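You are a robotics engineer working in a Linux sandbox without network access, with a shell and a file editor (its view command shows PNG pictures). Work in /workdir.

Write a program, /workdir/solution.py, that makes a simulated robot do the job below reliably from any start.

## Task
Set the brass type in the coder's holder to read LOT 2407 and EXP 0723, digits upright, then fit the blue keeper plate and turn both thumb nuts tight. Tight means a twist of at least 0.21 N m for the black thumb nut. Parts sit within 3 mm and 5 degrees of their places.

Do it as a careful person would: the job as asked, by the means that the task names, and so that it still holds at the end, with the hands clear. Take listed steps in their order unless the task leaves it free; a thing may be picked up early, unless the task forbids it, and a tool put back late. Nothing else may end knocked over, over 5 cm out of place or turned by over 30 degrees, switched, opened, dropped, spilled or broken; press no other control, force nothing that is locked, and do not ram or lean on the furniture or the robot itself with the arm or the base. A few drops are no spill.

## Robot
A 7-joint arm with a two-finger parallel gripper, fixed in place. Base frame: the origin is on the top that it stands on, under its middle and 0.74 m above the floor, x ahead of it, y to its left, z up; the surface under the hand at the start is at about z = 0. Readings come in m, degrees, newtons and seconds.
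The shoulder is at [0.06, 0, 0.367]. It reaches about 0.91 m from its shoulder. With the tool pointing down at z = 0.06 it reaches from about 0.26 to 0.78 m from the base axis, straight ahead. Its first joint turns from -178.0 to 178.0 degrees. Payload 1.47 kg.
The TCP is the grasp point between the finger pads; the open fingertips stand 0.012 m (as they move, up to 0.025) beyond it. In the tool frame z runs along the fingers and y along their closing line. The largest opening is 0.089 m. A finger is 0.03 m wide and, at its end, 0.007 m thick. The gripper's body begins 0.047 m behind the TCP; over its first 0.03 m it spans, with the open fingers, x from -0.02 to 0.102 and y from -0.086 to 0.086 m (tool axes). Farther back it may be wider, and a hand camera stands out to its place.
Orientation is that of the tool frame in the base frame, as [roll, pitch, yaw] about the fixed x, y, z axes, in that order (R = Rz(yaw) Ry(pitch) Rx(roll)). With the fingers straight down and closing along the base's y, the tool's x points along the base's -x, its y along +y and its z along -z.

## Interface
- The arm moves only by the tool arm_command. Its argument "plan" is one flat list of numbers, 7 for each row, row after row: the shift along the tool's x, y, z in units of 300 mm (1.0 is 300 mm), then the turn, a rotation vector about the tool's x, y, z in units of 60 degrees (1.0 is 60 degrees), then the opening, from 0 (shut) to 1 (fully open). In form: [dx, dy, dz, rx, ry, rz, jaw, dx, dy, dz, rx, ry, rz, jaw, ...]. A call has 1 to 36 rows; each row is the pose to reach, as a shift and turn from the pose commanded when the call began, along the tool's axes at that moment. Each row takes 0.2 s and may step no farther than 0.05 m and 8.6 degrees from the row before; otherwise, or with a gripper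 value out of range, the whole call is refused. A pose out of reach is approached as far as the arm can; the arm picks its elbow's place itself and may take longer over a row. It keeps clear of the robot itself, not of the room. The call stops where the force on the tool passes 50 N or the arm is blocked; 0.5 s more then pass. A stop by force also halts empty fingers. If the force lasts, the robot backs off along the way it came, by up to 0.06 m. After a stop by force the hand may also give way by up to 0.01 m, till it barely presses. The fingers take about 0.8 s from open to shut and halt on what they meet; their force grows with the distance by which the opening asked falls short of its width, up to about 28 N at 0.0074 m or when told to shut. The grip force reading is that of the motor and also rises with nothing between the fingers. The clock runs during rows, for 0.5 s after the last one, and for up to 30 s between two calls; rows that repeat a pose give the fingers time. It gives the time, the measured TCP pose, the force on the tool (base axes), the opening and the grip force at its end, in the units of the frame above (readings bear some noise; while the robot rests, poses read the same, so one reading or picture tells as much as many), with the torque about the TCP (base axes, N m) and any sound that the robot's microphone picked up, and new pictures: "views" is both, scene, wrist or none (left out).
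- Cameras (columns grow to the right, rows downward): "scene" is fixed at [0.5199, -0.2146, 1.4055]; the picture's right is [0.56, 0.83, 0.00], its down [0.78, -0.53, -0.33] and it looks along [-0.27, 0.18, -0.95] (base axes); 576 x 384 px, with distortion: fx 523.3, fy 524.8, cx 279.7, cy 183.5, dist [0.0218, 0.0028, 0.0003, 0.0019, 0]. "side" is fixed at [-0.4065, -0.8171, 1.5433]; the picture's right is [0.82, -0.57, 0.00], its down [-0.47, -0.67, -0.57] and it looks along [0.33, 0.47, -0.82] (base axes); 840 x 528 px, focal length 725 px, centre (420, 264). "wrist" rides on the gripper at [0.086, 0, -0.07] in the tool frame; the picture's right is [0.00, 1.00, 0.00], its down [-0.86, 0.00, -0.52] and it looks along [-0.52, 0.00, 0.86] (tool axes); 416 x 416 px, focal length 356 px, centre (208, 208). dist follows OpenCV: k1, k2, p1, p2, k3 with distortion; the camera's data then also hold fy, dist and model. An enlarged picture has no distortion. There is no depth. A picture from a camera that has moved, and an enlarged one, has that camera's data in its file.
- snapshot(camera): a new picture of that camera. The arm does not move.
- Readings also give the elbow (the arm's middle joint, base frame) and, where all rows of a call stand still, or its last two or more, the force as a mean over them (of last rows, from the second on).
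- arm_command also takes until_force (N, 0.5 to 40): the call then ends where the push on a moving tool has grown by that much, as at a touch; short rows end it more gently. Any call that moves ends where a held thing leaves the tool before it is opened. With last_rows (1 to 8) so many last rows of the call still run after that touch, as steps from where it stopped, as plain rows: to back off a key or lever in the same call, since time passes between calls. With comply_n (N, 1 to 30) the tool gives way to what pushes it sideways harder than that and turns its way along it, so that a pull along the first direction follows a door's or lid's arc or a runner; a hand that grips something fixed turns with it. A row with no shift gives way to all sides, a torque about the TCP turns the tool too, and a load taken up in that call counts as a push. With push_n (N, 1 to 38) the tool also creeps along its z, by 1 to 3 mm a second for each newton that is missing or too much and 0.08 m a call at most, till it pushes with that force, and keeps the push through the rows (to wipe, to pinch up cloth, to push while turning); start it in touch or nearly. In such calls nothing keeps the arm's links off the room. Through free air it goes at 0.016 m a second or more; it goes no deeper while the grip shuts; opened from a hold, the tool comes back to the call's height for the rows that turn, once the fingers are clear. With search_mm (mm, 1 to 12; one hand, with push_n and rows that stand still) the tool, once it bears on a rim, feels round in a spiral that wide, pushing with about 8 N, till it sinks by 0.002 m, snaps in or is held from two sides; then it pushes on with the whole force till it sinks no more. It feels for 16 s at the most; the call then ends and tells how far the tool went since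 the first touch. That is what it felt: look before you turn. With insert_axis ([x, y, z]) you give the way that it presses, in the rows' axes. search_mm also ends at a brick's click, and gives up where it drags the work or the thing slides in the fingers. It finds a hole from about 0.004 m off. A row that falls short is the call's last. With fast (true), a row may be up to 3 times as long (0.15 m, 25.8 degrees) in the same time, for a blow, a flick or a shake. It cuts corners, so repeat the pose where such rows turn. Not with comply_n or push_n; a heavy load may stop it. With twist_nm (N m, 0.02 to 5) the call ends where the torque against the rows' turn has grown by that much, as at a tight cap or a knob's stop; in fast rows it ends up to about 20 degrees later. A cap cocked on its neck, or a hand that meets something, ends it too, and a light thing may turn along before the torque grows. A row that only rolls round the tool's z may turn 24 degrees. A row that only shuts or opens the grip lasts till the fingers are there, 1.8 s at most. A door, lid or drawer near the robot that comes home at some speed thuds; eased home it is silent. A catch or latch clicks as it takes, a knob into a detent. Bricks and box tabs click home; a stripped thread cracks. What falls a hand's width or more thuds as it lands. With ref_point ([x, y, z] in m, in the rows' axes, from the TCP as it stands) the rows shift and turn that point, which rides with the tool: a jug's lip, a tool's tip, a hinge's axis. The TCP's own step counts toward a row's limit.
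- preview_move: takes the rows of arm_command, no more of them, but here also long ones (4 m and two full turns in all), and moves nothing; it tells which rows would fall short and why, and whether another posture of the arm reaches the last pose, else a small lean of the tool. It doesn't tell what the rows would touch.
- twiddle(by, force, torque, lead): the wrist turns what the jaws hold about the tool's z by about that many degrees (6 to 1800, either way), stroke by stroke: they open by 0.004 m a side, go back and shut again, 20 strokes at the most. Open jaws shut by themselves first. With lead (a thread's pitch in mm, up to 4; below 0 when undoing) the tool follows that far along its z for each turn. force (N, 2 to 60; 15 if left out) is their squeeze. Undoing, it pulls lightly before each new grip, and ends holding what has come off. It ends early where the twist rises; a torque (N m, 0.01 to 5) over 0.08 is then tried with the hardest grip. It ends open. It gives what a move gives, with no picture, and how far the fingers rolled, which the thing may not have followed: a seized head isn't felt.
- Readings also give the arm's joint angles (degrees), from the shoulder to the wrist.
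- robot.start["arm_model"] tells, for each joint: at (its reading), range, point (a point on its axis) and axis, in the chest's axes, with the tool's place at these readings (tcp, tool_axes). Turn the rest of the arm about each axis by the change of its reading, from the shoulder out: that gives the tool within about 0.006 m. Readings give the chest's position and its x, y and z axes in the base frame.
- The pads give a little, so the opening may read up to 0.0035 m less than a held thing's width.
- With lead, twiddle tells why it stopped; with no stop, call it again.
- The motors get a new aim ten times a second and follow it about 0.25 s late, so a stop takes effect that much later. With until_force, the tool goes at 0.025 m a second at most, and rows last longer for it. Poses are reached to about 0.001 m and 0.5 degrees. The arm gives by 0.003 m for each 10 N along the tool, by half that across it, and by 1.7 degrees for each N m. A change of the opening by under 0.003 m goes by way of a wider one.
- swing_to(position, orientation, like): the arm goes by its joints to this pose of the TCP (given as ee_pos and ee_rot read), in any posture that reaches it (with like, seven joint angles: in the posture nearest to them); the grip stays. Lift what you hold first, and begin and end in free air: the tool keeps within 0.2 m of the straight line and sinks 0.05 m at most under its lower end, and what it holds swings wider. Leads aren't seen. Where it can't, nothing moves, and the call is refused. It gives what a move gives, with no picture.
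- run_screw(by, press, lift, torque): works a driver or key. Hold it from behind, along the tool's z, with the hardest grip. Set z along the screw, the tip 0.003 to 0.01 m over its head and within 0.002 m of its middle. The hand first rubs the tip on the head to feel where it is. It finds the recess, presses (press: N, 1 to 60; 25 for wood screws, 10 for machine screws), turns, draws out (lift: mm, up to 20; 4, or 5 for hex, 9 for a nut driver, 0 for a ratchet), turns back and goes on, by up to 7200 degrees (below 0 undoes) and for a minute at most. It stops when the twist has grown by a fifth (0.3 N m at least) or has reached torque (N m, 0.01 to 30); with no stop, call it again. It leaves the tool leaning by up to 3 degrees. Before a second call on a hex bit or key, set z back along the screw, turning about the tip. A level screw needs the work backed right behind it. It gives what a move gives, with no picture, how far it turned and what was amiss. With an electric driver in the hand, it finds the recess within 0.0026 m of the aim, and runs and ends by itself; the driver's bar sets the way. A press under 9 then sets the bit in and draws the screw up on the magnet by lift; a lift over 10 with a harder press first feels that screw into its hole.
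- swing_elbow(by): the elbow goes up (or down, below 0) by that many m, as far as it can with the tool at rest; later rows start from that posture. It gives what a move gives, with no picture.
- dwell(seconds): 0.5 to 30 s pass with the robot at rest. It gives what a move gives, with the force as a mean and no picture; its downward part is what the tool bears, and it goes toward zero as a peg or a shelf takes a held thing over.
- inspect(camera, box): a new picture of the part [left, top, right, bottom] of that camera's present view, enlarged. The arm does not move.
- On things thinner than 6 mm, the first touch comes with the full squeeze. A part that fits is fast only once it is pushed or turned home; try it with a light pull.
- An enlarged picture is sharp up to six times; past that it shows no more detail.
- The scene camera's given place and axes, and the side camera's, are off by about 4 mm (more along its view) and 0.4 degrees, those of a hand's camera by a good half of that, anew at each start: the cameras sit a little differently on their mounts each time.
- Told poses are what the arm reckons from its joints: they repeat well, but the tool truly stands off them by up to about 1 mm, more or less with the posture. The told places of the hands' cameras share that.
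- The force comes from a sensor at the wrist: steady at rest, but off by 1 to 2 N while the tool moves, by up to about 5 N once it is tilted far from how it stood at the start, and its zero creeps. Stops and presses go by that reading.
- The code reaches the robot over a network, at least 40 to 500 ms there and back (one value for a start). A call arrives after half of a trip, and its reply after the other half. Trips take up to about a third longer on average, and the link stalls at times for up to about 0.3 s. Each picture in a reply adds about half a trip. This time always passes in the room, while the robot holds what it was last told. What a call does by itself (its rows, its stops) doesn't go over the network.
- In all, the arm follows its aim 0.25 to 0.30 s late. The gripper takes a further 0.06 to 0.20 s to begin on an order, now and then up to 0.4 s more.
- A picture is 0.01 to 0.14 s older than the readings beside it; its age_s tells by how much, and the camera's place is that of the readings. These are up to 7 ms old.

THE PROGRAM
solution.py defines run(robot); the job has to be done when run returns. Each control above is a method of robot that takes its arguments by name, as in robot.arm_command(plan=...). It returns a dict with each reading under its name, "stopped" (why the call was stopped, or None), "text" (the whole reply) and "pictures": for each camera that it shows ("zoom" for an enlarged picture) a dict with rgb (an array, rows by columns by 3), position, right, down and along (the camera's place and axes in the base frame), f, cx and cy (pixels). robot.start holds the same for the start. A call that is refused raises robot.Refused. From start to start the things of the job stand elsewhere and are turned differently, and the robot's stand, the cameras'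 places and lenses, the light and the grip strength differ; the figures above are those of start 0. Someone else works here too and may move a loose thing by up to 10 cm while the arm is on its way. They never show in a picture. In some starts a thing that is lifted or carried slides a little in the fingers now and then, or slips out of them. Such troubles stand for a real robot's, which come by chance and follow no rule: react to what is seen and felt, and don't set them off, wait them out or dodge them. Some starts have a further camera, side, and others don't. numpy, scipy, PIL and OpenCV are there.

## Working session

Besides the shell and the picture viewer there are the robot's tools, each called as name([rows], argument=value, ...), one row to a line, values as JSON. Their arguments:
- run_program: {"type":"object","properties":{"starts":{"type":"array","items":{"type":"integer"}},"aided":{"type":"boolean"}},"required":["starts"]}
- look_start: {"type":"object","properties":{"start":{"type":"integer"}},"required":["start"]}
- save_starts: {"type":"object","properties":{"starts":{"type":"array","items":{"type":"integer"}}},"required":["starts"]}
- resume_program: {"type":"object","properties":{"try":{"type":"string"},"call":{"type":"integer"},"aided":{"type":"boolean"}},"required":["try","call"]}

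Start 0 reads:
time_s: 0.0
ee_pos: [0.4485, -0.2071, 0.2925]
ee_rot: [-180.0, 0.0, 179.9]
ft_force: [0.0, 0.0, 0.0]
torque: [0.0, 0.0, 0.0]
gripper_width: 0.0888
grip_force: 0.1
joint angles: [-30.3, -3.3, 2.2, 126.6, 0.2, 56.7, 151.9]
elbow: [0.0921, -0.0161, 0.6632]
chest position: [0.0002, -0.0, 0.367]
chest axes: [[1.0, -0.0004, 0.0], [0.0004, 1.0, 0.0], [0.0, 0.0, 1.0]]
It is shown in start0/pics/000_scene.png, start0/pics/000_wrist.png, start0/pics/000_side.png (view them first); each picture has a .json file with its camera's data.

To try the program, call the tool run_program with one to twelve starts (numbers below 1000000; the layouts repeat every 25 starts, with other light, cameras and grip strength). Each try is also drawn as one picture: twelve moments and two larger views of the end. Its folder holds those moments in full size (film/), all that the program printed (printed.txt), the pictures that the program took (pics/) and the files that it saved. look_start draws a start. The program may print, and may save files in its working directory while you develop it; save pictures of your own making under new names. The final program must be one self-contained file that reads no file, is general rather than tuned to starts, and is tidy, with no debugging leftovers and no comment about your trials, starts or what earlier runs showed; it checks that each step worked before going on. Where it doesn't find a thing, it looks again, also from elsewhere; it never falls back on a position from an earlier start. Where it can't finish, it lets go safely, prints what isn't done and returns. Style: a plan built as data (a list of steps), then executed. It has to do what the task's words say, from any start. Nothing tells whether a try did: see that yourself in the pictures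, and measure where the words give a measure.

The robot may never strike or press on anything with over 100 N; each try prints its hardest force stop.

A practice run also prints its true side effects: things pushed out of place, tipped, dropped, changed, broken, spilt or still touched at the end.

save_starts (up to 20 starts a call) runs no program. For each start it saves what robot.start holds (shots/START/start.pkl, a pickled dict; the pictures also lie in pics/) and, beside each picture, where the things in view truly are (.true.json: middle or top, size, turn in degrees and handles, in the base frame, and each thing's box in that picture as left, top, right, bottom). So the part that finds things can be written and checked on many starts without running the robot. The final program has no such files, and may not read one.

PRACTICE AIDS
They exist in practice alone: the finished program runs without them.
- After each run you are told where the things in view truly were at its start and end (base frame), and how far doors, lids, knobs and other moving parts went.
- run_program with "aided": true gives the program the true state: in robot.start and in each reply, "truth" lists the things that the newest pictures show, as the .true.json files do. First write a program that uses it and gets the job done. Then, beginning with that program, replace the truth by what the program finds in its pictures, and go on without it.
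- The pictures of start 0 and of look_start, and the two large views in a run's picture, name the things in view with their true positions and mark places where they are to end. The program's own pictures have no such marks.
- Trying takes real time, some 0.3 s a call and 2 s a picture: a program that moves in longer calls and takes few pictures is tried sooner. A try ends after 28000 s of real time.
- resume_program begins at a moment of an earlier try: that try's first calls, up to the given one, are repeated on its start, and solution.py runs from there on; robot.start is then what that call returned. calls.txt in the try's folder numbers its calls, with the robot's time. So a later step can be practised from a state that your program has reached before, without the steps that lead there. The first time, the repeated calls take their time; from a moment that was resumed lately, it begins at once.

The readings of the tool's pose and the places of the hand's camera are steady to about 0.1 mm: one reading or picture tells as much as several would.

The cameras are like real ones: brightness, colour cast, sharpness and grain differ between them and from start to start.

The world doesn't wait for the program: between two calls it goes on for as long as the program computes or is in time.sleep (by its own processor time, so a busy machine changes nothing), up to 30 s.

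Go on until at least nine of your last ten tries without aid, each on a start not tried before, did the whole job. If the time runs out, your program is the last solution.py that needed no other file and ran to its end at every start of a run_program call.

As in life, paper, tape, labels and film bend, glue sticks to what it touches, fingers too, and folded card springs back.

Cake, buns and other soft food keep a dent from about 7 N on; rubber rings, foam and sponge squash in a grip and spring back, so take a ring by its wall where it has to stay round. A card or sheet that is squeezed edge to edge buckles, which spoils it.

```bash
cd /workdir; ls -laR . | head -50; cat start0/pics/*.json
```

```text
.:
total 16
drwxr-xr-x  4 agent agent 4096 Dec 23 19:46 .
drwxr-xr-x 22 root  root  4096 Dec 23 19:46 ..
drwxr-xr-x  2 agent agent 4096 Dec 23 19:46 pics
drwxr-xr-x  3 agent agent 4096 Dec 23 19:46 start0

./pics:
total 8
drwxr-xr-x 2 agent agent 4096 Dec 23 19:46 .
drwxr-xr-x 4 agent agent 4096 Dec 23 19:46 ..

./start0:
total 12
drwxr-xr-x 3 agent agent 4096 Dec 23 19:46 .
drwxr-xr-x 4 agent agent 4096 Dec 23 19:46 ..
drwxr-xr-x 2 agent agent 4096 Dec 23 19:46 pics

./start0/pics:
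total 1064
drwxr-xr-x 2 agent agent   4096 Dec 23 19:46 .
drwxr-xr-x 3 agent agent   4096 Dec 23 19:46 ..
-rw-r--r-- 1 agent agent    274 Jan  1  1970 000_scene.json
-rw-r--r-- 1 agent agent 318397 Jan  1  1970 000_scene.png
-rw-r--r-- 1 agent agent    199 Jan  1  1970 000_side.json
-rw-r--r-- 1 agent agent 563896 Jan  1  1970 000_side.png
-rw-r--r-- 1 agent agent    196 Jan  1  1970 000_wrist.json
-rw-r--r-- 1 agent agent 180611 Jan  1  1970 000_wrist.png
{"position": [0.5199, -0.2146, 1.4055], "right": [0.5622, 0.827, 0.0], "down": [0.7818, -0.5314, -0.3262], "along": [-0.2698, 0.1834, -0.9453], "f": 523.3, "cx": 279.7, "cy": 183.5, "fy": 524.8, "dist": [0.0218, 0.0028, 0.0003, 0.0019, 0], "model": "radial", "age_s": 0.046}{"position": [-0.4065, -0.8171, 1.5433], "right": [0.8197, -0.5728, 0.0], "down": [-0.4691, -0.6713, -0.5739], "along": [0.3287, 0.4704, -0.819], "f": 725.3, "cx": 420.0, "cy": 264.0, "age_s": 0.033}{"position": [0.3625, -0.2081, 0.3624], "right": [0.0014, 1.0, 0.0014], "down": [0.8564, -0.0019, 0.5163], "along": [0.5163, 0.0004, -0.8564], "f": 356.5, "cx": 208.0, "cy": 208.0, "age_s": 0.051}
```

View /workdir/start0/pics/000_scene.png

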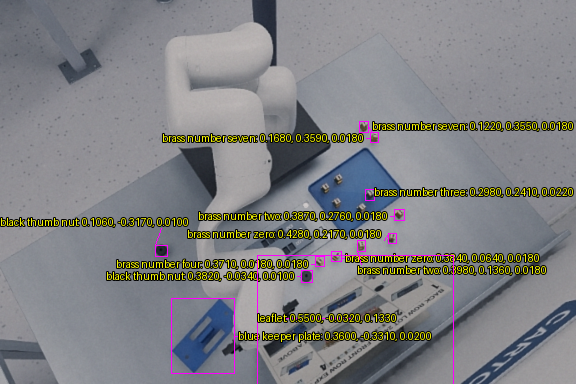

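View /workdir/start0/pics/000_wrist.png

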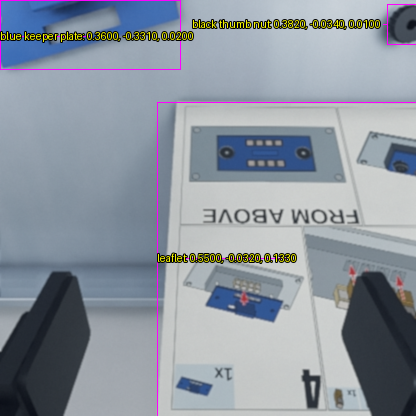

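View /workdir/start0/pics/000_side.png

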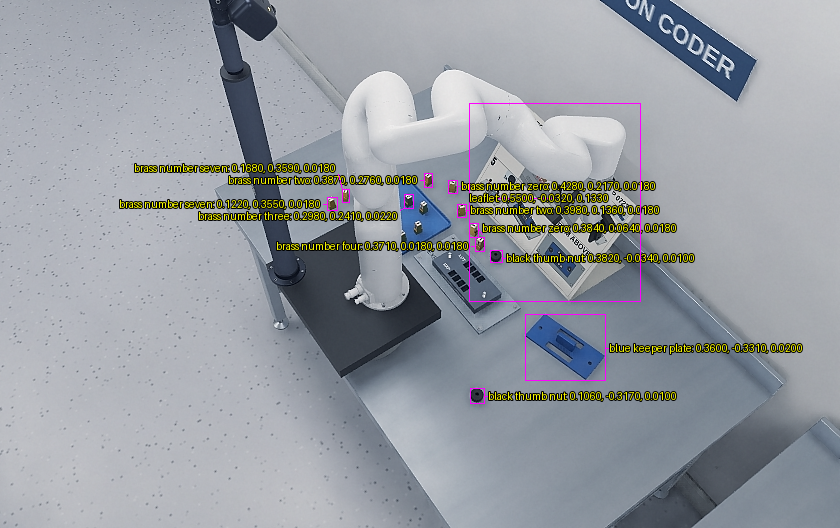

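save_starts(starts=[0,1,2,3,4,5,6,7,8,9,10,11])

```text
shots/0: start.pkl, pics/000_scene.true.json, pics/000_wrist.true.json, pics/000_side.true.json
shots/1: start.pkl, pics/000_scene.true.json, pics/000_wrist.true.json, pics/000_side.true.json
shots/2: start.pkl, pics/000_scene.true.json, pics/000_wrist.true.json, pics/000_side.true.json
shots/3: start.pkl, pics/000_scene.true.json, pics/000_wrist.true.json, pics/000_side.true.json
shots/4: start.pkl, pics/000_scene.true.json, pics/000_wrist.true.json, pics/000_side.true.json
shots/5: start.pkl, pics/000_scene.true.json, pics/000_wrist.true.json, pics/000_side.true.json
shots/6: start.pkl, pics/000_scene.true.json, pics/000_wrist.true.json, pics/000_side.true.json
shots/7: start.pkl, pics/000_scene.true.json, pics/000_wrist.true.json, pics/000_side.true.json
shots/8: start.pkl, pics/000_scene.true.json, pics/000_wrist.true.json, pics/000_side.true.json
shots/9: start.pkl, pics/000_scene.true.json, pics/000_wrist.true.json, pics/000_side.true.json
shots/10: start.pkl, pics/000_scene.true.json, pics/000_wrist.true.json, pics/000_side.true.json
shots/11: start.pkl, pics/000_scene.true.json, pics/000_wrist.true.json, pics/000_side.true.json
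```

```bash
cd /workdir; nproc; free -g; python3 -c "
import sys,numpy,scipy,cv2,PIL;print(sys.version,numpy.__version__,scipy.__version__,cv2.__version__,PIL.__version__)"; pip list 2>/dev/null | head -60; which gcc g++ cc; fc-list | head -30
```

```text
2
               total        used        free      shared  buff/cache   available
Mem:               3           0           3           0           0           3
Swap:              0           0           0
3.13.15 (main, Aug  5 2026, 12:25:43) [GCC 15.3.0] 2.3.5 1.16.1 4.12.0 12.3.0which: no gcc in (/usr/local/sbin:/usr/local/bin:/usr/sbin:/usr/bin:/sbin:/bin)
which: no g++ in (/usr/local/sbin:/usr/local/bin:/usr/sbin:/usr/bin:/sbin:/bin)
which: no cc in (/usr/local/sbin:/usr/local/bin:/usr/sbin:/usr/bin:/sbin:/bin)
bash: fc-list: command not found
```

save_starts(starts=[12,13,14,15,16,17,18,19,20,21,22,23,24])

```text
shots/12: start.pkl, pics/000_scene.true.json, pics/000_wrist.true.json, pics/000_side.true.json
shots/13: start.pkl, pics/000_scene.true.json, pics/000_wrist.true.json, pics/000_side.true.json
shots/14: start.pkl, pics/000_scene.true.json, pics/000_wrist.true.json, pics/000_side.true.json
shots/15: start.pkl, pics/000_scene.true.json, pics/000_wrist.true.json, pics/000_side.true.json
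shots/16: start.pkl, pics/000_scene.true.json, pics/000_wrist.true.json, pics/000_side.true.json
shots/17: start.pkl, pics/000_scene.true.json, pics/000_wrist.true.json, pics/000_side.true.json
shots/18: start.pkl, pics/000_scene.true.json, pics/000_wrist.true.json, pics/000_side.true.json
shots/19: start.pkl, pics/000_scene.true.json, pics/000_wrist.true.json, pics/000_side.true.json
shots/20: start.pkl, pics/000_scene.true.json, pics/000_wrist.true.json, pics/000_side.true.json
shots/21: start.pkl, pics/000_scene.true.json, pics/000_wrist.true.json, pics/000_side.true.json
shots/22: start.pkl, pics/000_scene.true.json, pics/000_wrist.true.json, pics/000_side.true.json
shots/23: start.pkl, pics/000_scene.true.json, pics/000_wrist.true.json, pics/000_side.true.json
shots/24: start.pkl, pics/000_scene.true.json, pics/000_wrist.true.json, pics/000_side.true.json
```

```bash
cd /workdir; ls shots/0 shots/0/pics; python3 -c "
import pickle
d=pickle.load(open('shots/0/start.pkl','rb'))
for k,v in d.items():
    if k=='pictures':
        for c,p in v.items(): print(c,{a:(b if a!='rgb' else b.shape) for a,b in p.items()})
    else: print(k,':',v)
"; cat shots/0/pics/000_side.true.json
```

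```text
shots/0:
pics
start.pkl

shots/0/pics:
000_scene.json
000_scene.png
000_scene.true.json
000_side.json
000_side.png
000_side.true.json
000_wrist.json
000_wrist.png
000_wrist.true.json
stopped : None
text : time_s: 0.0
ee_pos: [0.4485, -0.2071, 0.2925]
ee_rot: [-180.0, 0.0, 179.9]
ft_force: [0.0, 0.0, 0.0]
torque: [0.0, 0.0, 0.0]
gripper_width: 0.0888
grip_force: 0.1
joint angles: [-30.3, -3.3, 2.2, 126.6, 0.2, 56.7, 151.9]
elbow: [0.0921, -0.0161, 0.6632]
chest position: [0.0002, -0.0, 0.367]
chest axes: [[1.0, -0.0004, 0.0], [0.0004, 1.0, 0.0], [0.0, 0.0, 1.0]]
time_s : 0.0
ee_pos : [0.4485, -0.2071, 0.2925]
ee_rot : [-180.0, 0.0, 179.9]
ft_force : [0.0, 0.0, 0.0]
torque : [0.0, 0.0, 0.0]
gripper_width : 0.0888
grip_force : 0.1
joint angles : [-30.3, -3.3, 2.2, 126.6, 0.2, 56.7, 151.9]
elbow : [0.0921, -0.0161, 0.6632]
chest position : [0.0002, -0.0, 0.367]
chest axes : [[1.0, -0.0004, 0.0], [0.0004, 1.0, 0.0], [0.0, 0.0, 1.0]]
scene {'position': array([ 0.5199, -0.2146,  1.4055]), 'right': array([0.5622, 0.827 , 0.    ]), 'down': array([ 0.7818, -0.5314, -0.3262]), 'along': array([-0.2698,  0.1834, -0.9453]), 'f': 523.3, 'cx': 279.7, 'cy': 183.5, 'fy': 524.8, 'dist': array([0.0218, 0.0028, 0.0003, 0.0019, 0.    ]), 'model': 'radial', 'age_s': 0.046, 'rgb': (384, 576, 3)}
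wrist {'position': array([ 0.3625, -0.2081,  0.3624]), 'right': array([0.0014, 1.    , 0.0014]), 'down': array([ 0.8564, -0.0019,  0.5163]), 'along': array([ 5.163e-01,  4.000e-04, -8.564e-01]), 'f': 356.5, 'cx': 208.0, 'cy': 208.0, 'age_s': 0.051, 'rgb': (416, 416, 3)}
side {'position': array([-0.4065, -0.8171,  1.5433]), 'right': array([ 0.8197, -0.5728,  0.    ]), 'down': array([-0.4691, -0.6713, -0.5739]), 'along': array([ 0.3287,  0.4704, -0.819 ]), 'f': 725.3, 'cx': 420.0, 'cy': 264.0, 'age_s': 0.033, 'rgb': (528, 840, 3)}
arm_model : {'at': [-30.28, -3.3, 2.17, 126.59, 0.17, 56.74, 151.86], 'range': [[-175.0, 175.0], [-116.0, 118.0], [-175.0, 175.0], [-3.0, 181.0], [-175.0, 175.0], [-95.0, 178.0], [-175.0, 175.0]], 'point': [[0.06, 0.0, 0.0], [0.06, 0.0, 0.0], [0.0454, 0.0085, 0.2925], [0.0917, -0.0162, 0.2956], [0.3816, -0.1714, 0.1723], [0.3816, -0.1714, 0.1723], [0.4485, -0.2072, 0.0753]], 'axis': [[0.0, 0.0, 1.0], [0.5042, 0.8636, 0.0], [-0.0497, 0.029, 0.9983], [0.4712, 0.882, -0.0022], [0.7367, -0.3949, -0.549], [0.4726, 0.8813, 0.0003], [-0.0004, 0.0006, -1.0]], 'slides': [False, False, False, False, False, False, False], 'tcp': [0.4484, -0.2071, -0.0745], 'tool_axes': [[-1.0, 0.0011, 0.0004], [0.0011, 1.0, 0.0006], [-0.0004, 0.0006, -1.0]]}
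{"time_s": 0.0, "things": [{"name": "brass number zero", "centre": [0.384, 0.064, 0.018], "size": [0.014, 0.02, 0.036], "yaw": 18.0, "tilt": 0, "foot_top_z": [0.0, 0.036], "box": [469, 223, 478, 237]}, {"name": "brass number zero", "centre": [0.428, 0.217, 0.018], "size": [0.014, 0.02, 0.036], "yaw": 39.0, "tilt": 0, "foot_top_z": [0.0, 0.036], "box": [448, 180, 457, 193]}, {"name": "brass number two", "centre": [0.387, 0.276, 0.018], "size": [0.014, 0.02, 0.036], "yaw": 99.0, "tilt": 0, "foot_top_z": [0.0, 0.036], "box": [424, 173, 432, 187]}, {"name": "brass number two", "centre": [0.398, 0.136, 0.018], "size": [0.014, 0.02, 0.036], "yaw": 70.0, "tilt": 0, "foot_top_z": [0.0, 0.036], "box": [457, 204, 466, 217]}, {"name": "brass number three", "centre": [0.298, 0.241, 0.022], "size": [0.014, 0.02, 0.036], "yaw": 91.0, "tilt": 0, "foot_top_z": [0.004, 0.04], "box": [404, 194, 413, 208]}, {"name": "brass number four", "centre": [0.371, 0.018, 0.018], "size": [0.014, 0.02, 0.036], "yaw": -76.0, "tilt": 0, "foot_top_z": [0.0, 0.036], "box": [475, 237, 484, 251]}, {"name": "brass number seven", "centre": [0.168, 0.359, 0.018], "size": [0.014, 0.02, 0.036], "yaw": 137.0, "tilt": 0, "foot_top_z": [0.0, 0.036], "box": [342, 189, 349, 202]}, {"name": "brass number seven", "centre": [0.122, 0.355, 0.018], "size": [0.014, 0.02, 0.036], "yaw": 85.0, "tilt": 0, "foot_top_z": [0.0, 0.036], "box": [327, 197, 337, 210]}, {"name": "blue keeper plate", "centre": [0.36, -0.331, 0.02], "size": [0.176, 0.08, 0.04], "yaw": -76.0, "tilt": 0, "foot_top_z": [0.0, 0.04], "box": [525, 314, 605, 380]}, {"name": "black thumb nut", "centre": [0.382, -0.034, 0.01], "size": [0.03, 0.03, 0.02], "yaw": -38.0, "tilt": 0, "foot_top_z": [0.0, 0.021], "box": [490, 250, 502, 262]}, {"name": "black thumb nut",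 "centre": [0.106, -0.317, 0.01], "size": [0.03, 0.03, 0.02], "yaw": -41.0, "tilt": 0, "foot_top_z": [0.0, 0.021], "box": [470, 388, 484, 403]}, {"name": "leaflet", "centre": [0.55, -0.032, 0.133], "size": [0.42, 0.193, 0.265], "yaw": -90.0, "tilt": 0, "foot_top_z": [0.0, 0.265], "box": [469, 103, 640, 301]}]}
```

```bash
cd /workdir; cat > mont.py <<'E'
import pickle,numpy as np,cv2,json,sys
from PIL import Image
for cam,ncol in (('scene',3),('side',2),('wrist',4)):
    ims=[]
    for s in range(25):
        d=pickle.load(open(f'shots/{s}/start.pkl','rb'))
        if cam in d['pictures']:
            im=d['pictures'][cam]['rgb'].copy()
            cv2.putText(im,str(s),(5,25),0,0.9,(255,0,0),2)
            ims.append(im)
        else: print('no',cam,s)
    n={'scene':9,'side':6,'wrist':12}[cam]
    for k in range(0,len(ims),n):
        g=ims[k:k+n]
        while len(g)%ncol: g.append(np.zeros_like(g[0]))
        M=np.vstack([np.hstack(g[i:i+ncol]) for i in range(0,len(g),ncol)])
        Image.fromarray(M).save(f'pics/m_{cam}_{k//n}.png')
for s in range(25):
    d=pickle.load(open(f'shots/{s}/start.pkl','rb'))
    print(s,d['ee_pos'],d['ee_rot'],d['joint angles'],d['chest position'],d['pictures']['scene']['position'])
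    th={}
    for cam in d['pictures']:
        for t in json.load(open(f'shots/{s}/pics/000_{cam}.true.json'))['things']:
            th[(t['name'],tuple(t['centre']))]=t
    print('   ',' | '.join(f"{k[0].split()[-1]} {k[1]} {t['yaw']:.0f}" + (f" tilt{t['tilt']}" if t['tilt'] else '') for k,t in th.items()))
E
python3 mont.py
```

```text
0 [0.4485, -0.2071, 0.2925] [-180.0, 0.0, 179.9] [-30.3, -3.3, 2.2, 126.6, 0.2, 56.7, 151.9] [0.0002, -0.0, 0.367] [ 0.5199 -0.2146  1.4055]
    zero (0.384, 0.064, 0.018) 18 | zero (0.428, 0.217, 0.018) 39 | two (0.387, 0.276, 0.018) 99 | two (0.398, 0.136, 0.018) 70 | three (0.298, 0.241, 0.022) 91 | four (0.371, 0.018, 0.018) -76 | seven (0.168, 0.359, 0.018) 137 | seven (0.122, 0.355, 0.018) 85 | plate (0.36, -0.331, 0.02) -76 | nut (0.382, -0.034, 0.01) -38 | nut (0.106, -0.317, 0.01) -41 | leaflet (0.55, -0.032, 0.133) -90
1 [0.4628, -0.0135, 0.3317] [-180.0, 0.0, -179.9] [86.0, 60.5, -113.8, 124.9, 52.8, 90.4, 134.6] [0.0003, -0.0, 0.3671] [ 0.3457 -0.3136  1.1154]
    zero (0.255, 0.053, 0.018) -46 | zero (0.619, -0.072, 0.018) 99 | two (0.461, 0.146, 0.018) 95 | two (0.438, 0.244, 0.018) 111 | three (0.255, -0.055, 0.018) -81 | four (0.479, -0.029, 0.022) -135 | seven (0.351, 0.096, 0.022) 131 | seven (0.447, -0.259, 0.018) 63 | plate (0.765, -0.407, 0.02) 138 | nut (0.621, -0.476, 0.01) -163 | nut (0.551, -0.487, 0.01) -12 | five (0.434, -0.038, 0.022) -50 | one (0.438, 0.031, 0.022) -41 | six (0.397, -0.075, 0.022) -45 | eight (0.365, -0.042, 0.022) -47 | tray (0.385, 0.011, 0.007) -45
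2 [0.1968, -0.4072, 0.3467] [-179.9, 0.0, -179.9] [-75.2, -8.3, 3.6, 122.7, 0.5, 65.5, 108.0] [-0.0001, 0.0001, 0.3671] [0.3791 0.0632 1.1258]
    zero (0.668, -0.354, 0.018) -23 | zero (0.606, -0.332, 0.018) 95 | two (0.364, -0.178, 0.018) 89 | two (0.741, -0.35, 0.018) 127 | three (0.522, -0.209, 0.022) -163 | four (0.246, -0.431, 0.018) 38 | seven (0.801, -0.157, 0.018) 78 | seven (0.358, -0.399, 0.018) 139 | plate (0.009, -0.258, 0.02) -141 | nut (0.202, -0.135, 0.01) -33 | nut (0.25, -0.371, 0.01) 22 | leaflet (0.293, -0.561, 0.133) -179
3 [0.4384, -0.2528, 0.3504] [180.0, 0.0, -180.0] [-6.7, -4.0, -26.3, 117.1, -1.9, 66.5, 147.8] [0.0003, 0.0, 0.3672] [0.4187 0.3224 1.3569]
    zero (0.42, -0.168, 0.018) 158 | zero (0.111, 0.238, 0.018) 113 | two (0.418, 0.177, 0.018) 12 | two (0.169, 0.023, 0.018) -108 | three (0.356, 0.204, 0.022) -54 | four (0.31, 0.301, 0.018) 144 | seven (0.424, -0.019, 0.018) 178 | seven (0.156, -0.044, 0.018) -33 | plate (0.483, -0.453, 0.02) -173 | nut (0.18, -0.445, 0.01) 30 | nut (0.116, -0.298, 0.01) -149 | leaflet (0.562, -0.134, 0.133) -88
4 [0.4501, 0.1075, 0.2892] [180.0, 0.0, 179.9] [91.4, -30.7, -68.9, 132.3, -32.0, 63.8, -138.9] [-0.0001, -0.0, 0.3672] [-0.1838  0.1273  1.471 ]
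    zero (0.421, 0.022, 0.018) 21 | zero (0.235, 0.231, 0.022) -93 | two (0.123, 0.312, 0.018) -16 | two (0.336, 0.138, 0.022) -98 | three (0.31, 0.424, 0.018) 10 | four (0.377, 0.027, 0.018) -46 | seven (0.394, 0.412, 0.018) 30 | seven (0.408, 0.14, 0.018) 41 | plate (0.222, -0.412, 0.02) 29 | nut (0.097, -0.287, 0.01) 29 | nut (0.381, -0.159, 0.01) -20 | leaflet (0.547, 0.085, 0.133) -90 | one (0.335, 0.194, 0.022) -84 | five (0.284, 0.146, 0.022) -93 | six (0.232, 0.145, 0.022) -88 | tray (0.282, 0.215, 0.007) -88
5 [0.2435, -0.3343, 0.3284] [180.0, 0.0, 180.0] [-66.2, -17.0, 4.5, 134.1, 1.5, 62.8, 117.5] [-0.0001, 0.0, 0.367] [0.4517 0.099  1.0755]
    zero (0.737, -0.337, 0.018) 45 | zero (0.441, -0.324, 0.022) 105 | two (0.67, -0.146, 0.018) 16 | two (0.498, -0.421, 0.018) 73 | three (0.547, -0.428, 0.018) 97 | four (0.262, -0.408, 0.018) -107 | seven (0.597, -0.13, 0.018) 37 | seven (0.354, -0.386, 0.018) -118 | plate (-0.001, -0.318, 0.02) -42 | nut (0.202, -0.019, 0.01) 52 | nut (0.127, -0.194, 0.01) 69 | leaflet (0.233, -0.56, 0.133) 180 | five (0.462, -0.269, 0.022) 177 | six (0.46, -0.217, 0.022) -178 | one (0.51, -0.319, 0.022) -174 | eight (0.506, -0.215, 0.022) -180
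6 [0.1674, 0.3223, 0.3481] [180.0, -0.1, 179.9] [64.5, -26.3, 6.1, 138.5, 3.0, 67.8, -111.1] [-0.0, 0.0001, 0.3672] [0.4599 0.0296 1.4296]
    zero (0.224, 0.713, 0.018) 22 | zero (0.405, 0.6, 0.018) -117 | two (0.378, 0.201, 0.018) 69 | two (0.092, 0.582, 0.018) -92 | three (0.135, 0.316, 0.018) 60 | four (0.368, 0.266, 0.018) 157 | seven (0.422, 0.307, 0.018) -92 | seven (0.417, 0.381, 0.018) 29 | plate (0.312, -0.082, 0.02) 152 | nut (0.35, 0.073, 0.01) 60 | nut (0.214, 0.032, 0.01) 69 | six (0.228, 0.466, 0.022) -90 | five (0.28, 0.466, 0.022) -95 | eight (0.228, 0.512, 0.022) -92 | one (0.332, 0.512, 0.022) -86 | tray (0.28, 0.535, 0.007) -90
7 [0.4358, -0.1556, 0.3409] [180.0, 0.0, -179.9] [-53.1, -14.2, 28.3, 127.7, 7.4, 65.1, 151.2] [-0.0001, 0.0002, 0.367] [0.3186 0.3136 1.123 ]
    zero (0.77, 0.102, 0.018) -107 | zero (0.685, 0.186, 0.018) 16 | two (0.683, 0.133, 0.018) -61 | two (0.826, 0.147, 0.018) 144 | three (0.612, 0.281, 0.022) -24 | four (0.52, -0.061, 0.018) 112 | seven (0.617, 0.379, 0.022) -93 | seven (0.758, 0.371, 0.018) -93 | plate (0.186, -0.297, 0.02) -68 | nut (0.218, -0.025, 0.01) 124 | nut (0.358, 0.101, 0.01) -50 | leaflet (0.631, -0.146, 0.133) -138
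8 [0.1555, -0.3466, 0.2985] [180.0, 0.0, 179.9] [-80.1, -19.5, 5.2, 141.4, 2.1, 58.1, 103.8] [0.0, -0.0, 0.3668] [0.5218 0.0633 1.0692]
    zero (0.214, 0.279, 0.018) 104 | zero (0.196, -0.061, 0.018) 110 | two (0.38, -0.172, 0.018) -128 | two (0.405, 0.192, 0.018) 119 | three (0.306, 0.001, 0.018) 101 | four (0.215, 0.185, 0.022) -56 | seven (0.486, 0.179, 0.018) -131 | seven (0.404, -0.075, 0.018) -20 | plate (0.298, -0.497, 0.02) 112 | nut (0.368, -0.283, 0.01) 146 | nut (0.167, -0.471, 0.01) 23
9 [0.3872, -0.2447, 0.2718] [180.0, 0.2, -179.8] [-44.5, -7.8, 7.5, 135.0, 1.4, 52.6, 141.9] [-0.0, -0.0, 0.3669] [0.3423 0.6337 1.4117]
    zero (0.647, 0.172, 0.022) -65 | zero (0.563, -0.017, 0.018) -121 | two (0.658, 0.448, 0.018) -125 | two (0.603, 0.177, 0.022) 84 | three (0.477, 0.236, 0.018) -94 | four (0.852, 0.255, 0.018) 36 | seven (0.648, 0.093, 0.018) -153 | seven (0.574, 0.053, 0.018) 151 | plate (0.326, -0.274, 0.02) 16 | nut (0.172, -0.007, 0.01) -106 | nut (0.257, -0.123, 0.01) -60 | leaflet (0.658, -0.123, 0.133) -138
10 [0.4326, 0.0134, 0.3425] [180.0, 0.0, 180.0] [79.8, -49.1, -59.8, 130.6, -41.3, 82.1, -141.7] [-0.0001, 0.0001, 0.3672] [0.1756 0.2835 1.3973]
    zero (0.258, 0.275, 0.018) 155 | zero (0.49, 0.042, 0.018) 161 | two (0.378, 0.187, 0.018) -75 | two (0.03, 0.273, 0.018) -163 | three (0.462, 0.109, 0.018) -140 | four (0.245, 0.37, 0.018) -55 | seven (0.326, 0.248, 0.018) 157 | seven (0.304, 0.353, 0.018) 158 | plate (0.675, -0.13, 0.02) -175 | nut (0.324, -0.166, 0.01) -148 | nut (0.469, -0.312, 0.01) -153 | leaflet (0.553, 0.22, 0.133) -43 | five (0.239, 0.154, 0.022) -44 | six (0.206, 0.114, 0.022) -39 | one (0.237, 0.223, 0.022) -35 | eight (0.171, 0.143, 0.022) -41
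11 [0.4931, -0.2049, 0.2587] [180.0, 0.0, 180.0] [-18.3, 6.3, -7.2, 121.2, 1.0, 52.5, 154.0] [-0.0001, -0.0001, 0.3671] [0.3602 0.2688 1.0811]
    zero (0.163, 0.358, 0.018) 87 | zero (0.418, 0.149, 0.018) -86 | two (0.404, 0.029, 0.018) 40 | two (0.169, 0.086, 0.018) -146 | three (0.402, 0.067, 0.018) -3 | four (0.398, 0.284, 0.018) 49 | seven (0.443, 0.346, 0.018) 126 | seven (0.407, 0.223, 0.018) 100 | plate (0.428, -0.332, 0.02) 117 | nut (0.282, -0.242, 0.01) 90 | nut (0.117, -0.348, 0.01) -1 | leaflet (0.553, 0.027, 0.133) -93
12 [0.5062, -0.0163, 0.3214] [-180.0, 0.0, 179.9] [-89.6, 39.4, 102.5, 119.6, -39.9, 74.7, -151.1] [0.0001, -0.0, 0.3669] [ 0.8469 -0.1962  1.385 ]
    zero (0.521, 0.022, 0.018) -98 | zero (0.653, -0.128, 0.018) -168 | two (0.493, 0.267, 0.018) -116 | two (0.345, 0.254, 0.018) 6 | three (0.191, 0.224, 0.018) -7 | four (0.465, 0.117, 0.018) 37 | seven (0.338, -0.08, 0.018) 0 | seven (0.479, 0.054, 0.018) -178 | plate (0.735, -0.231, 0.02) -29 | nut (0.595, -0.363, 0.01) 14 | nut (0.621, -0.461, 0.01) -107 | leaflet (0.712, 0.069, 0.133) -45 | five (0.363, 0.033, 0.022) -50 | six (0.327, -0.004, 0.022) -45 | one (0.368, 0.102, 0.022) -41 | eight (0.294, 0.028, 0.022) -47
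13 [0.039, 0.4603, 0.3507] [-180.0, 0.0, -180.0] [87.1, -2.5, 5.5, 115.9, 0.2, 66.6, -87.6] [-0.0001, -0.0001, 0.367] [ 0.297  -0.0644  1.1138]
    zero (0.369, 0.54, 0.018) -102 | zero (0.144, 0.462, 0.022) 151 | two (0.238, 0.575, 0.018) 67 | two (0.335, 0.347, 0.018) 56 | three (0.445, 0.598, 0.018) 17 | four (0.244, 0.383, 0.022) -105 | seven (0.12, 0.519, 0.018) -104 | seven (0.378, 0.105, 0.018) -132 | plate (0.339, -0.104, 0.02) 129 | nut (0.358, 0.043, 0.01) -147 | nut (0.197, -0.16, 0.01) 155 | eight (0.135, 0.358, 0.022) -60 | tray (0.167, 0.406, 0.007) -58 | six (0.159, 0.319, 0.022) -58 | one (0.223, 0.414, 0.022) -54 | five (0.203, 0.347, 0.022) -63
14 [0.4563, 0.0781, 0.2965] [180.0, 0.0, -180.0] [88.9, -34.4, -68.9, 131.3, -34.9, 66.9, -140.8] [0.0, -0.0, 0.3671] [-0.0794  0.2684  1.3873]
    zero (0.241, 0.335, 0.018) -150 | zero (0.339, 0.223, 0.018) -48 | two (0.477, 0.093, 0.018) -156 | two (0.155, 0.448, 0.018) 108 | three (0.376, 0.192, 0.018) 30 | four (0.352, 0.163, 0.018) -48 | seven (0.257, 0.19, 0.018) -1 | seven (0.237, 0.42, 0.018) -172 | plate (0.627, -0.176, 0.02) -131 | nut (0.522, -0.044, 0.01) 99 | nut (0.368, -0.117, 0.01) -20 | leaflet (0.532, 0.25, 0.133) -43 | five (0.187, 0.209, 0.022) -50 | six (0.15, 0.173, 0.022) -45 | one (0.191, 0.279, 0.022) -41
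15 [0.2632, 0.2463, 0.3055] [179.9, 0.0, 179.9] [43.5, -28.8, 6.4, 147.4, 3.5, 61.2, -132.5] [0.0001, -0.0001, 0.3671] [ 0.6176 -0.0089  1.0449]
    zero (0.147, 0.46, 0.018) 117 | zero (0.486, 0.346, 0.018) -173 | two (0.53, 0.343, 0.018) 123 | two (0.353, 0.298, 0.018) 28 | three (0.44, 0.34, 0.018) 98 | four (0.032, 0.251, 0.018) 76 | seven (0.301, 0.254, 0.018) -83 | seven (0.299, 0.111, 0.022) 21 | plate (0.792, 0.301, 0.02) 117 | nut (0.668, 0.315, 0.01) -158 | nut (0.722, 0.104, 0.01) 97 | one (0.273, 0.151, 0.022) 22 | five (0.333, 0.115, 0.022) 13 | tray (0.267, 0.094, 0.007) 18 | eight (0.305, 0.052, 0.022) 17 | six (0.349, 0.066, 0.022) 18
16 [0.4041, -0.2263, 0.337] [-179.9, 0.1, -180.0] [-40.2, -11.4, 6.4, 127.4, 1.4, 63.9, 145.5] [0.0, -0.0001, 0.367] [ 0.5966 -0.3745  1.0976]
    zero (0.22, 0.135, 0.01) -125 tilt99 | zero (0.195, 0.182, 0.018) 28 | two (0.647, -0.14, 0.018) -52 | two (0.4, 0.006, 0.022) -13 | three (0.435, 0.143, 0.018) -39 | four (0.529, -0.015, 0.018) 50 | seven (0.325, 0.24, 0.018) 16 | seven (0.488, -0.035, 0.018) -30 | plate (0.734, -0.418, 0.02) -32 | nut (0.454, -0.309, 0.01) 169 | nut (0.382, -0.331, 0.01) 32 | six (0.327, -0.075, 0.022) -45 | five (0.363, -0.038, 0.022) -50 | eight (0.294, -0.042, 0.022) -47 | one (0.368, 0.031, 0.022) -41 | tray (0.315, 0.011, 0.007) -45
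17 [0.4624, 0.0238, 0.3185] [-180.0, 0.1, 179.9] [62.4, -21.4, -53.9, 130.6, -19.2, 63.6, -160.8] [-0.0001, -0.0, 0.367] [0.1291 0.2898 1.1184]
    zero (0.414, 0.236, 0.018) -1 | zero (0.292, 0.613, 0.018) 137 | two (0.367, 0.148, 0.018) 71 | two (0.176, 0.342, 0.018) 117 | three (0.191, 0.448, 0.022) 61 | four (0.326, 0.435, 0.018) -101 | seven (0.373, 0.667, 0.018) 143 | seven (0.313, 0.555, 0.018) -33 | plate (0.352, -0.14, 0.02) 15 | nut (0.35, 0.105, 0.011) -95 tilt6 | nut (0.289, 0.034, 0.01) -147 | leaflet (0.553, 0.265, 0.133) -85
18 [0.2316, -0.3269, 0.3473] [-180.0, 0.0, 179.9] [-66.9, -20.2, 4.2, 133.7, 1.5, 66.4, 116.5] [-0.0001, -0.0, 0.3671] [0.2778 0.0187 1.0806]
    zero (0.365, 0.091, 0.018) -77 | zero (0.433, 0.167, 0.018) -104 | two (0.434, 0.081, 0.018) 172 | two (0.346, 0.239, 0.018) -77 | three (0.34, 0.01, 0.018) 27 | four (0.16, 0.247, 0.018) -75 | seven (0.341, -0.102, 0.018) 21 | seven (0.387, 0.135, 0.018) -167 | plate (0.019, -0.324, 0.02) 164 | nut (0.282, -0.35, 0.011) 162 tilt7 | nut (0.093, -0.445, 0.01) -14 | leaflet (0.491, -0.174, 0.133) -94
19 [0.4186, -0.2374, 0.2838] [180.0, 0.0, 180.0] [-38.2, -4.6, 4.6, 129.5, 0.5, 55.1, 146.1] [-0.0003, 0.0001, 0.3669] [ 0.4169 -0.2082  1.0995]
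    zero (0.25, 0.34, 0.018) 87 | zero (0.23, 0.077, 0.018) -107 | two (0.412, 0.146, 0.018) 121 | two (0.328, 0.106, 0.022) 130 | three (0.386, -0.03, 0.018) 148 | four (0.238, 0.245, 0.022) -137 | seven (0.3, 0.063, 0.018) -143 | seven (0.391, 0.044, 0.018) -152 | plate (0.378, -0.41, 0.02) 76 | nut (0.399, -0.139, 0.01) 38 | nut (0.136, -0.363, 0.01) -27 | leaflet (0.568, -0.085, 0.133) -91
20 [0.5066, -0.1696, 0.2788] [179.9, 0.1, -180.0] [0.9, 4.8, -22.3, 119.9, 2.4, 55.6, 157.4] [-0.0001, -0.0, 0.3669] [0.3248 0.4992 1.0942]
    zero (0.736, 0.172, 0.018) 152 | zero (0.619, 0.081, 0.018) 171 | two (0.576, 0.41, 0.018) 17 | two (0.516, -0.013, 0.018) 13 | three (0.58, 0.004, 0.018) 46 | four (0.652, 0.051, 0.018) -65 | seven (0.659, 0.369, 0.022) 140 | seven (0.819, 0.281, 0.018) 119 | plate (0.18, -0.277, 0.02) 114 | nut (0.277, -0.201, 0.01) -89 | nut (0.254, -0.062, 0.01) -126 | leaflet (0.653, -0.13, 0.133) -136
21 [0.24, 0.2638, 0.3237] [180.0, 0.0, -180.0] [48.8, -29.8, 6.1, 145.1, 3.4, 64.7, -127.4] [-0.0, -0.0, 0.367] [0.2964 0.3891 1.12  ]
    zero (0.601, 0.453, 0.018) -116 | zero (0.48, 0.176, 0.018) -94 | two (0.782, 0.237, 0.018) -144 | two (0.734, 0.309, 0.018) 108 | three (0.34, 0.264, 0.018) 113 | four (0.628, 0.392, 0.018) -26 | seven (0.547, 0.053, 0.018) 146 | seven (0.586, 0.269, 0.022) -162 | plate (0.136, -0.166, 0.02) 55 | nut (0.418, -0.035, 0.01) 97 | nut (0.276, 0.079, 0.01) -161 | six (0.491, 0.239, 0.022) -135 | eight (0.523, 0.272, 0.022) -137 | five (0.528, 0.202, 0.022) -140
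22 [0.0011, 0.4716, 0.2782] [-180.0, 0.0, 179.9] [91.3, 4.1, 6.0, 120.5, -0.5, 55.4, -82.4] [0.0001, -0.0001, 0.367] [-0.0827  0.5151  1.0892]
    zero (0.433, 0.702, 0.018) 99 | zero (0.192, 0.672, 0.018) -110 | two (0.151, 0.536, 0.022) -123 | two (0.34, 0.514, 0.018) 113 | three (0.52, 0.585, 0.018) 138 | four (0.395, 0.327, 0.018) -33 | seven (0.196, 0.502, 0.022) 178 | seven (0.383, 0.444, 0.018) 21 | plate (0.33, -0.109, 0.02) -127 | nut (0.301, 0.072, 0.01) -180 | nut (0.397, 0.275, 0.01) 126 | six (0.131, 0.462, 0.022) -103 | eight (0.142, 0.507, 0.022) -104 | five (0.182, 0.451, 0.022) -108 | tray (0.198, 0.518, 0.007) -103 | one (0.243, 0.484, 0.022) -99
23 [0.4608, -0.0467, 0.2601] [-179.9, 0.0, -179.9] [-95.0, -51.8, 76.2, 132.7, 52.6, 73.6, 133.0] [0.0001, -0.0001, 0.367] [0.5823 0.0136 1.0896]
    zero (0.49, 0.033, 0.018) -3 | zero (0.307, -0.082, 0.018) 168 | two (0.42, 0.226, 0.018) -122 | two (0.507, 0.092, 0.018) -41 | three (0.265, 0.201, 0.018) -130 | four (0.166, 0.161, 0.018) -75 | seven (0.413, 0.067, 0.022) 167 | seven (0.435, 0.136, 0.018) -51 | plate (0.748, -0.358, 0.02) -50 | nut (0.614, -0.372, 0.01) -81 | nut (0.469, -0.263, 0.01) -37 | five (0.363, 0.033, 0.022) -50 | six (0.327, -0.004, 0.022) -45 | one (0.368, 0.102, 0.022) -41 | eight (0.294, 0.028, 0.022) -47 | leaflet (0.657, 0.121, 0.133) -44
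24 [0.4065, 0.0304, 0.3305] [179.9, 0.1, 179.8] [80.7, -55.0, -57.4, 136.0, -44.0, 83.8, -135.3] [0.0, -0.0001, 0.3671] [0.0475 0.1543 1.0988]
    zero (0.42, 0.344, 0.018) -31 | zero (0.307, 0.333, 0.018) 17 | two (0.385, 0.184, 0.018) 7 | two (0.343, 0.527, 0.018) -35 | three (0.382, 0.101, 0.018) -148 | four (0.413, 0.548, 0.018) 51 | seven (0.302, 0.458, 0.018) -120 | seven (0.172, 0.426, 0.022) -13 | plate (0.299, -0.182, 0.02) -93 | nut (0.339, -0.02, 0.01) -130 | nut (0.168, -0.168, 0.01) 138 | leaflet (0.559, 0.101, 0.133) -92
```

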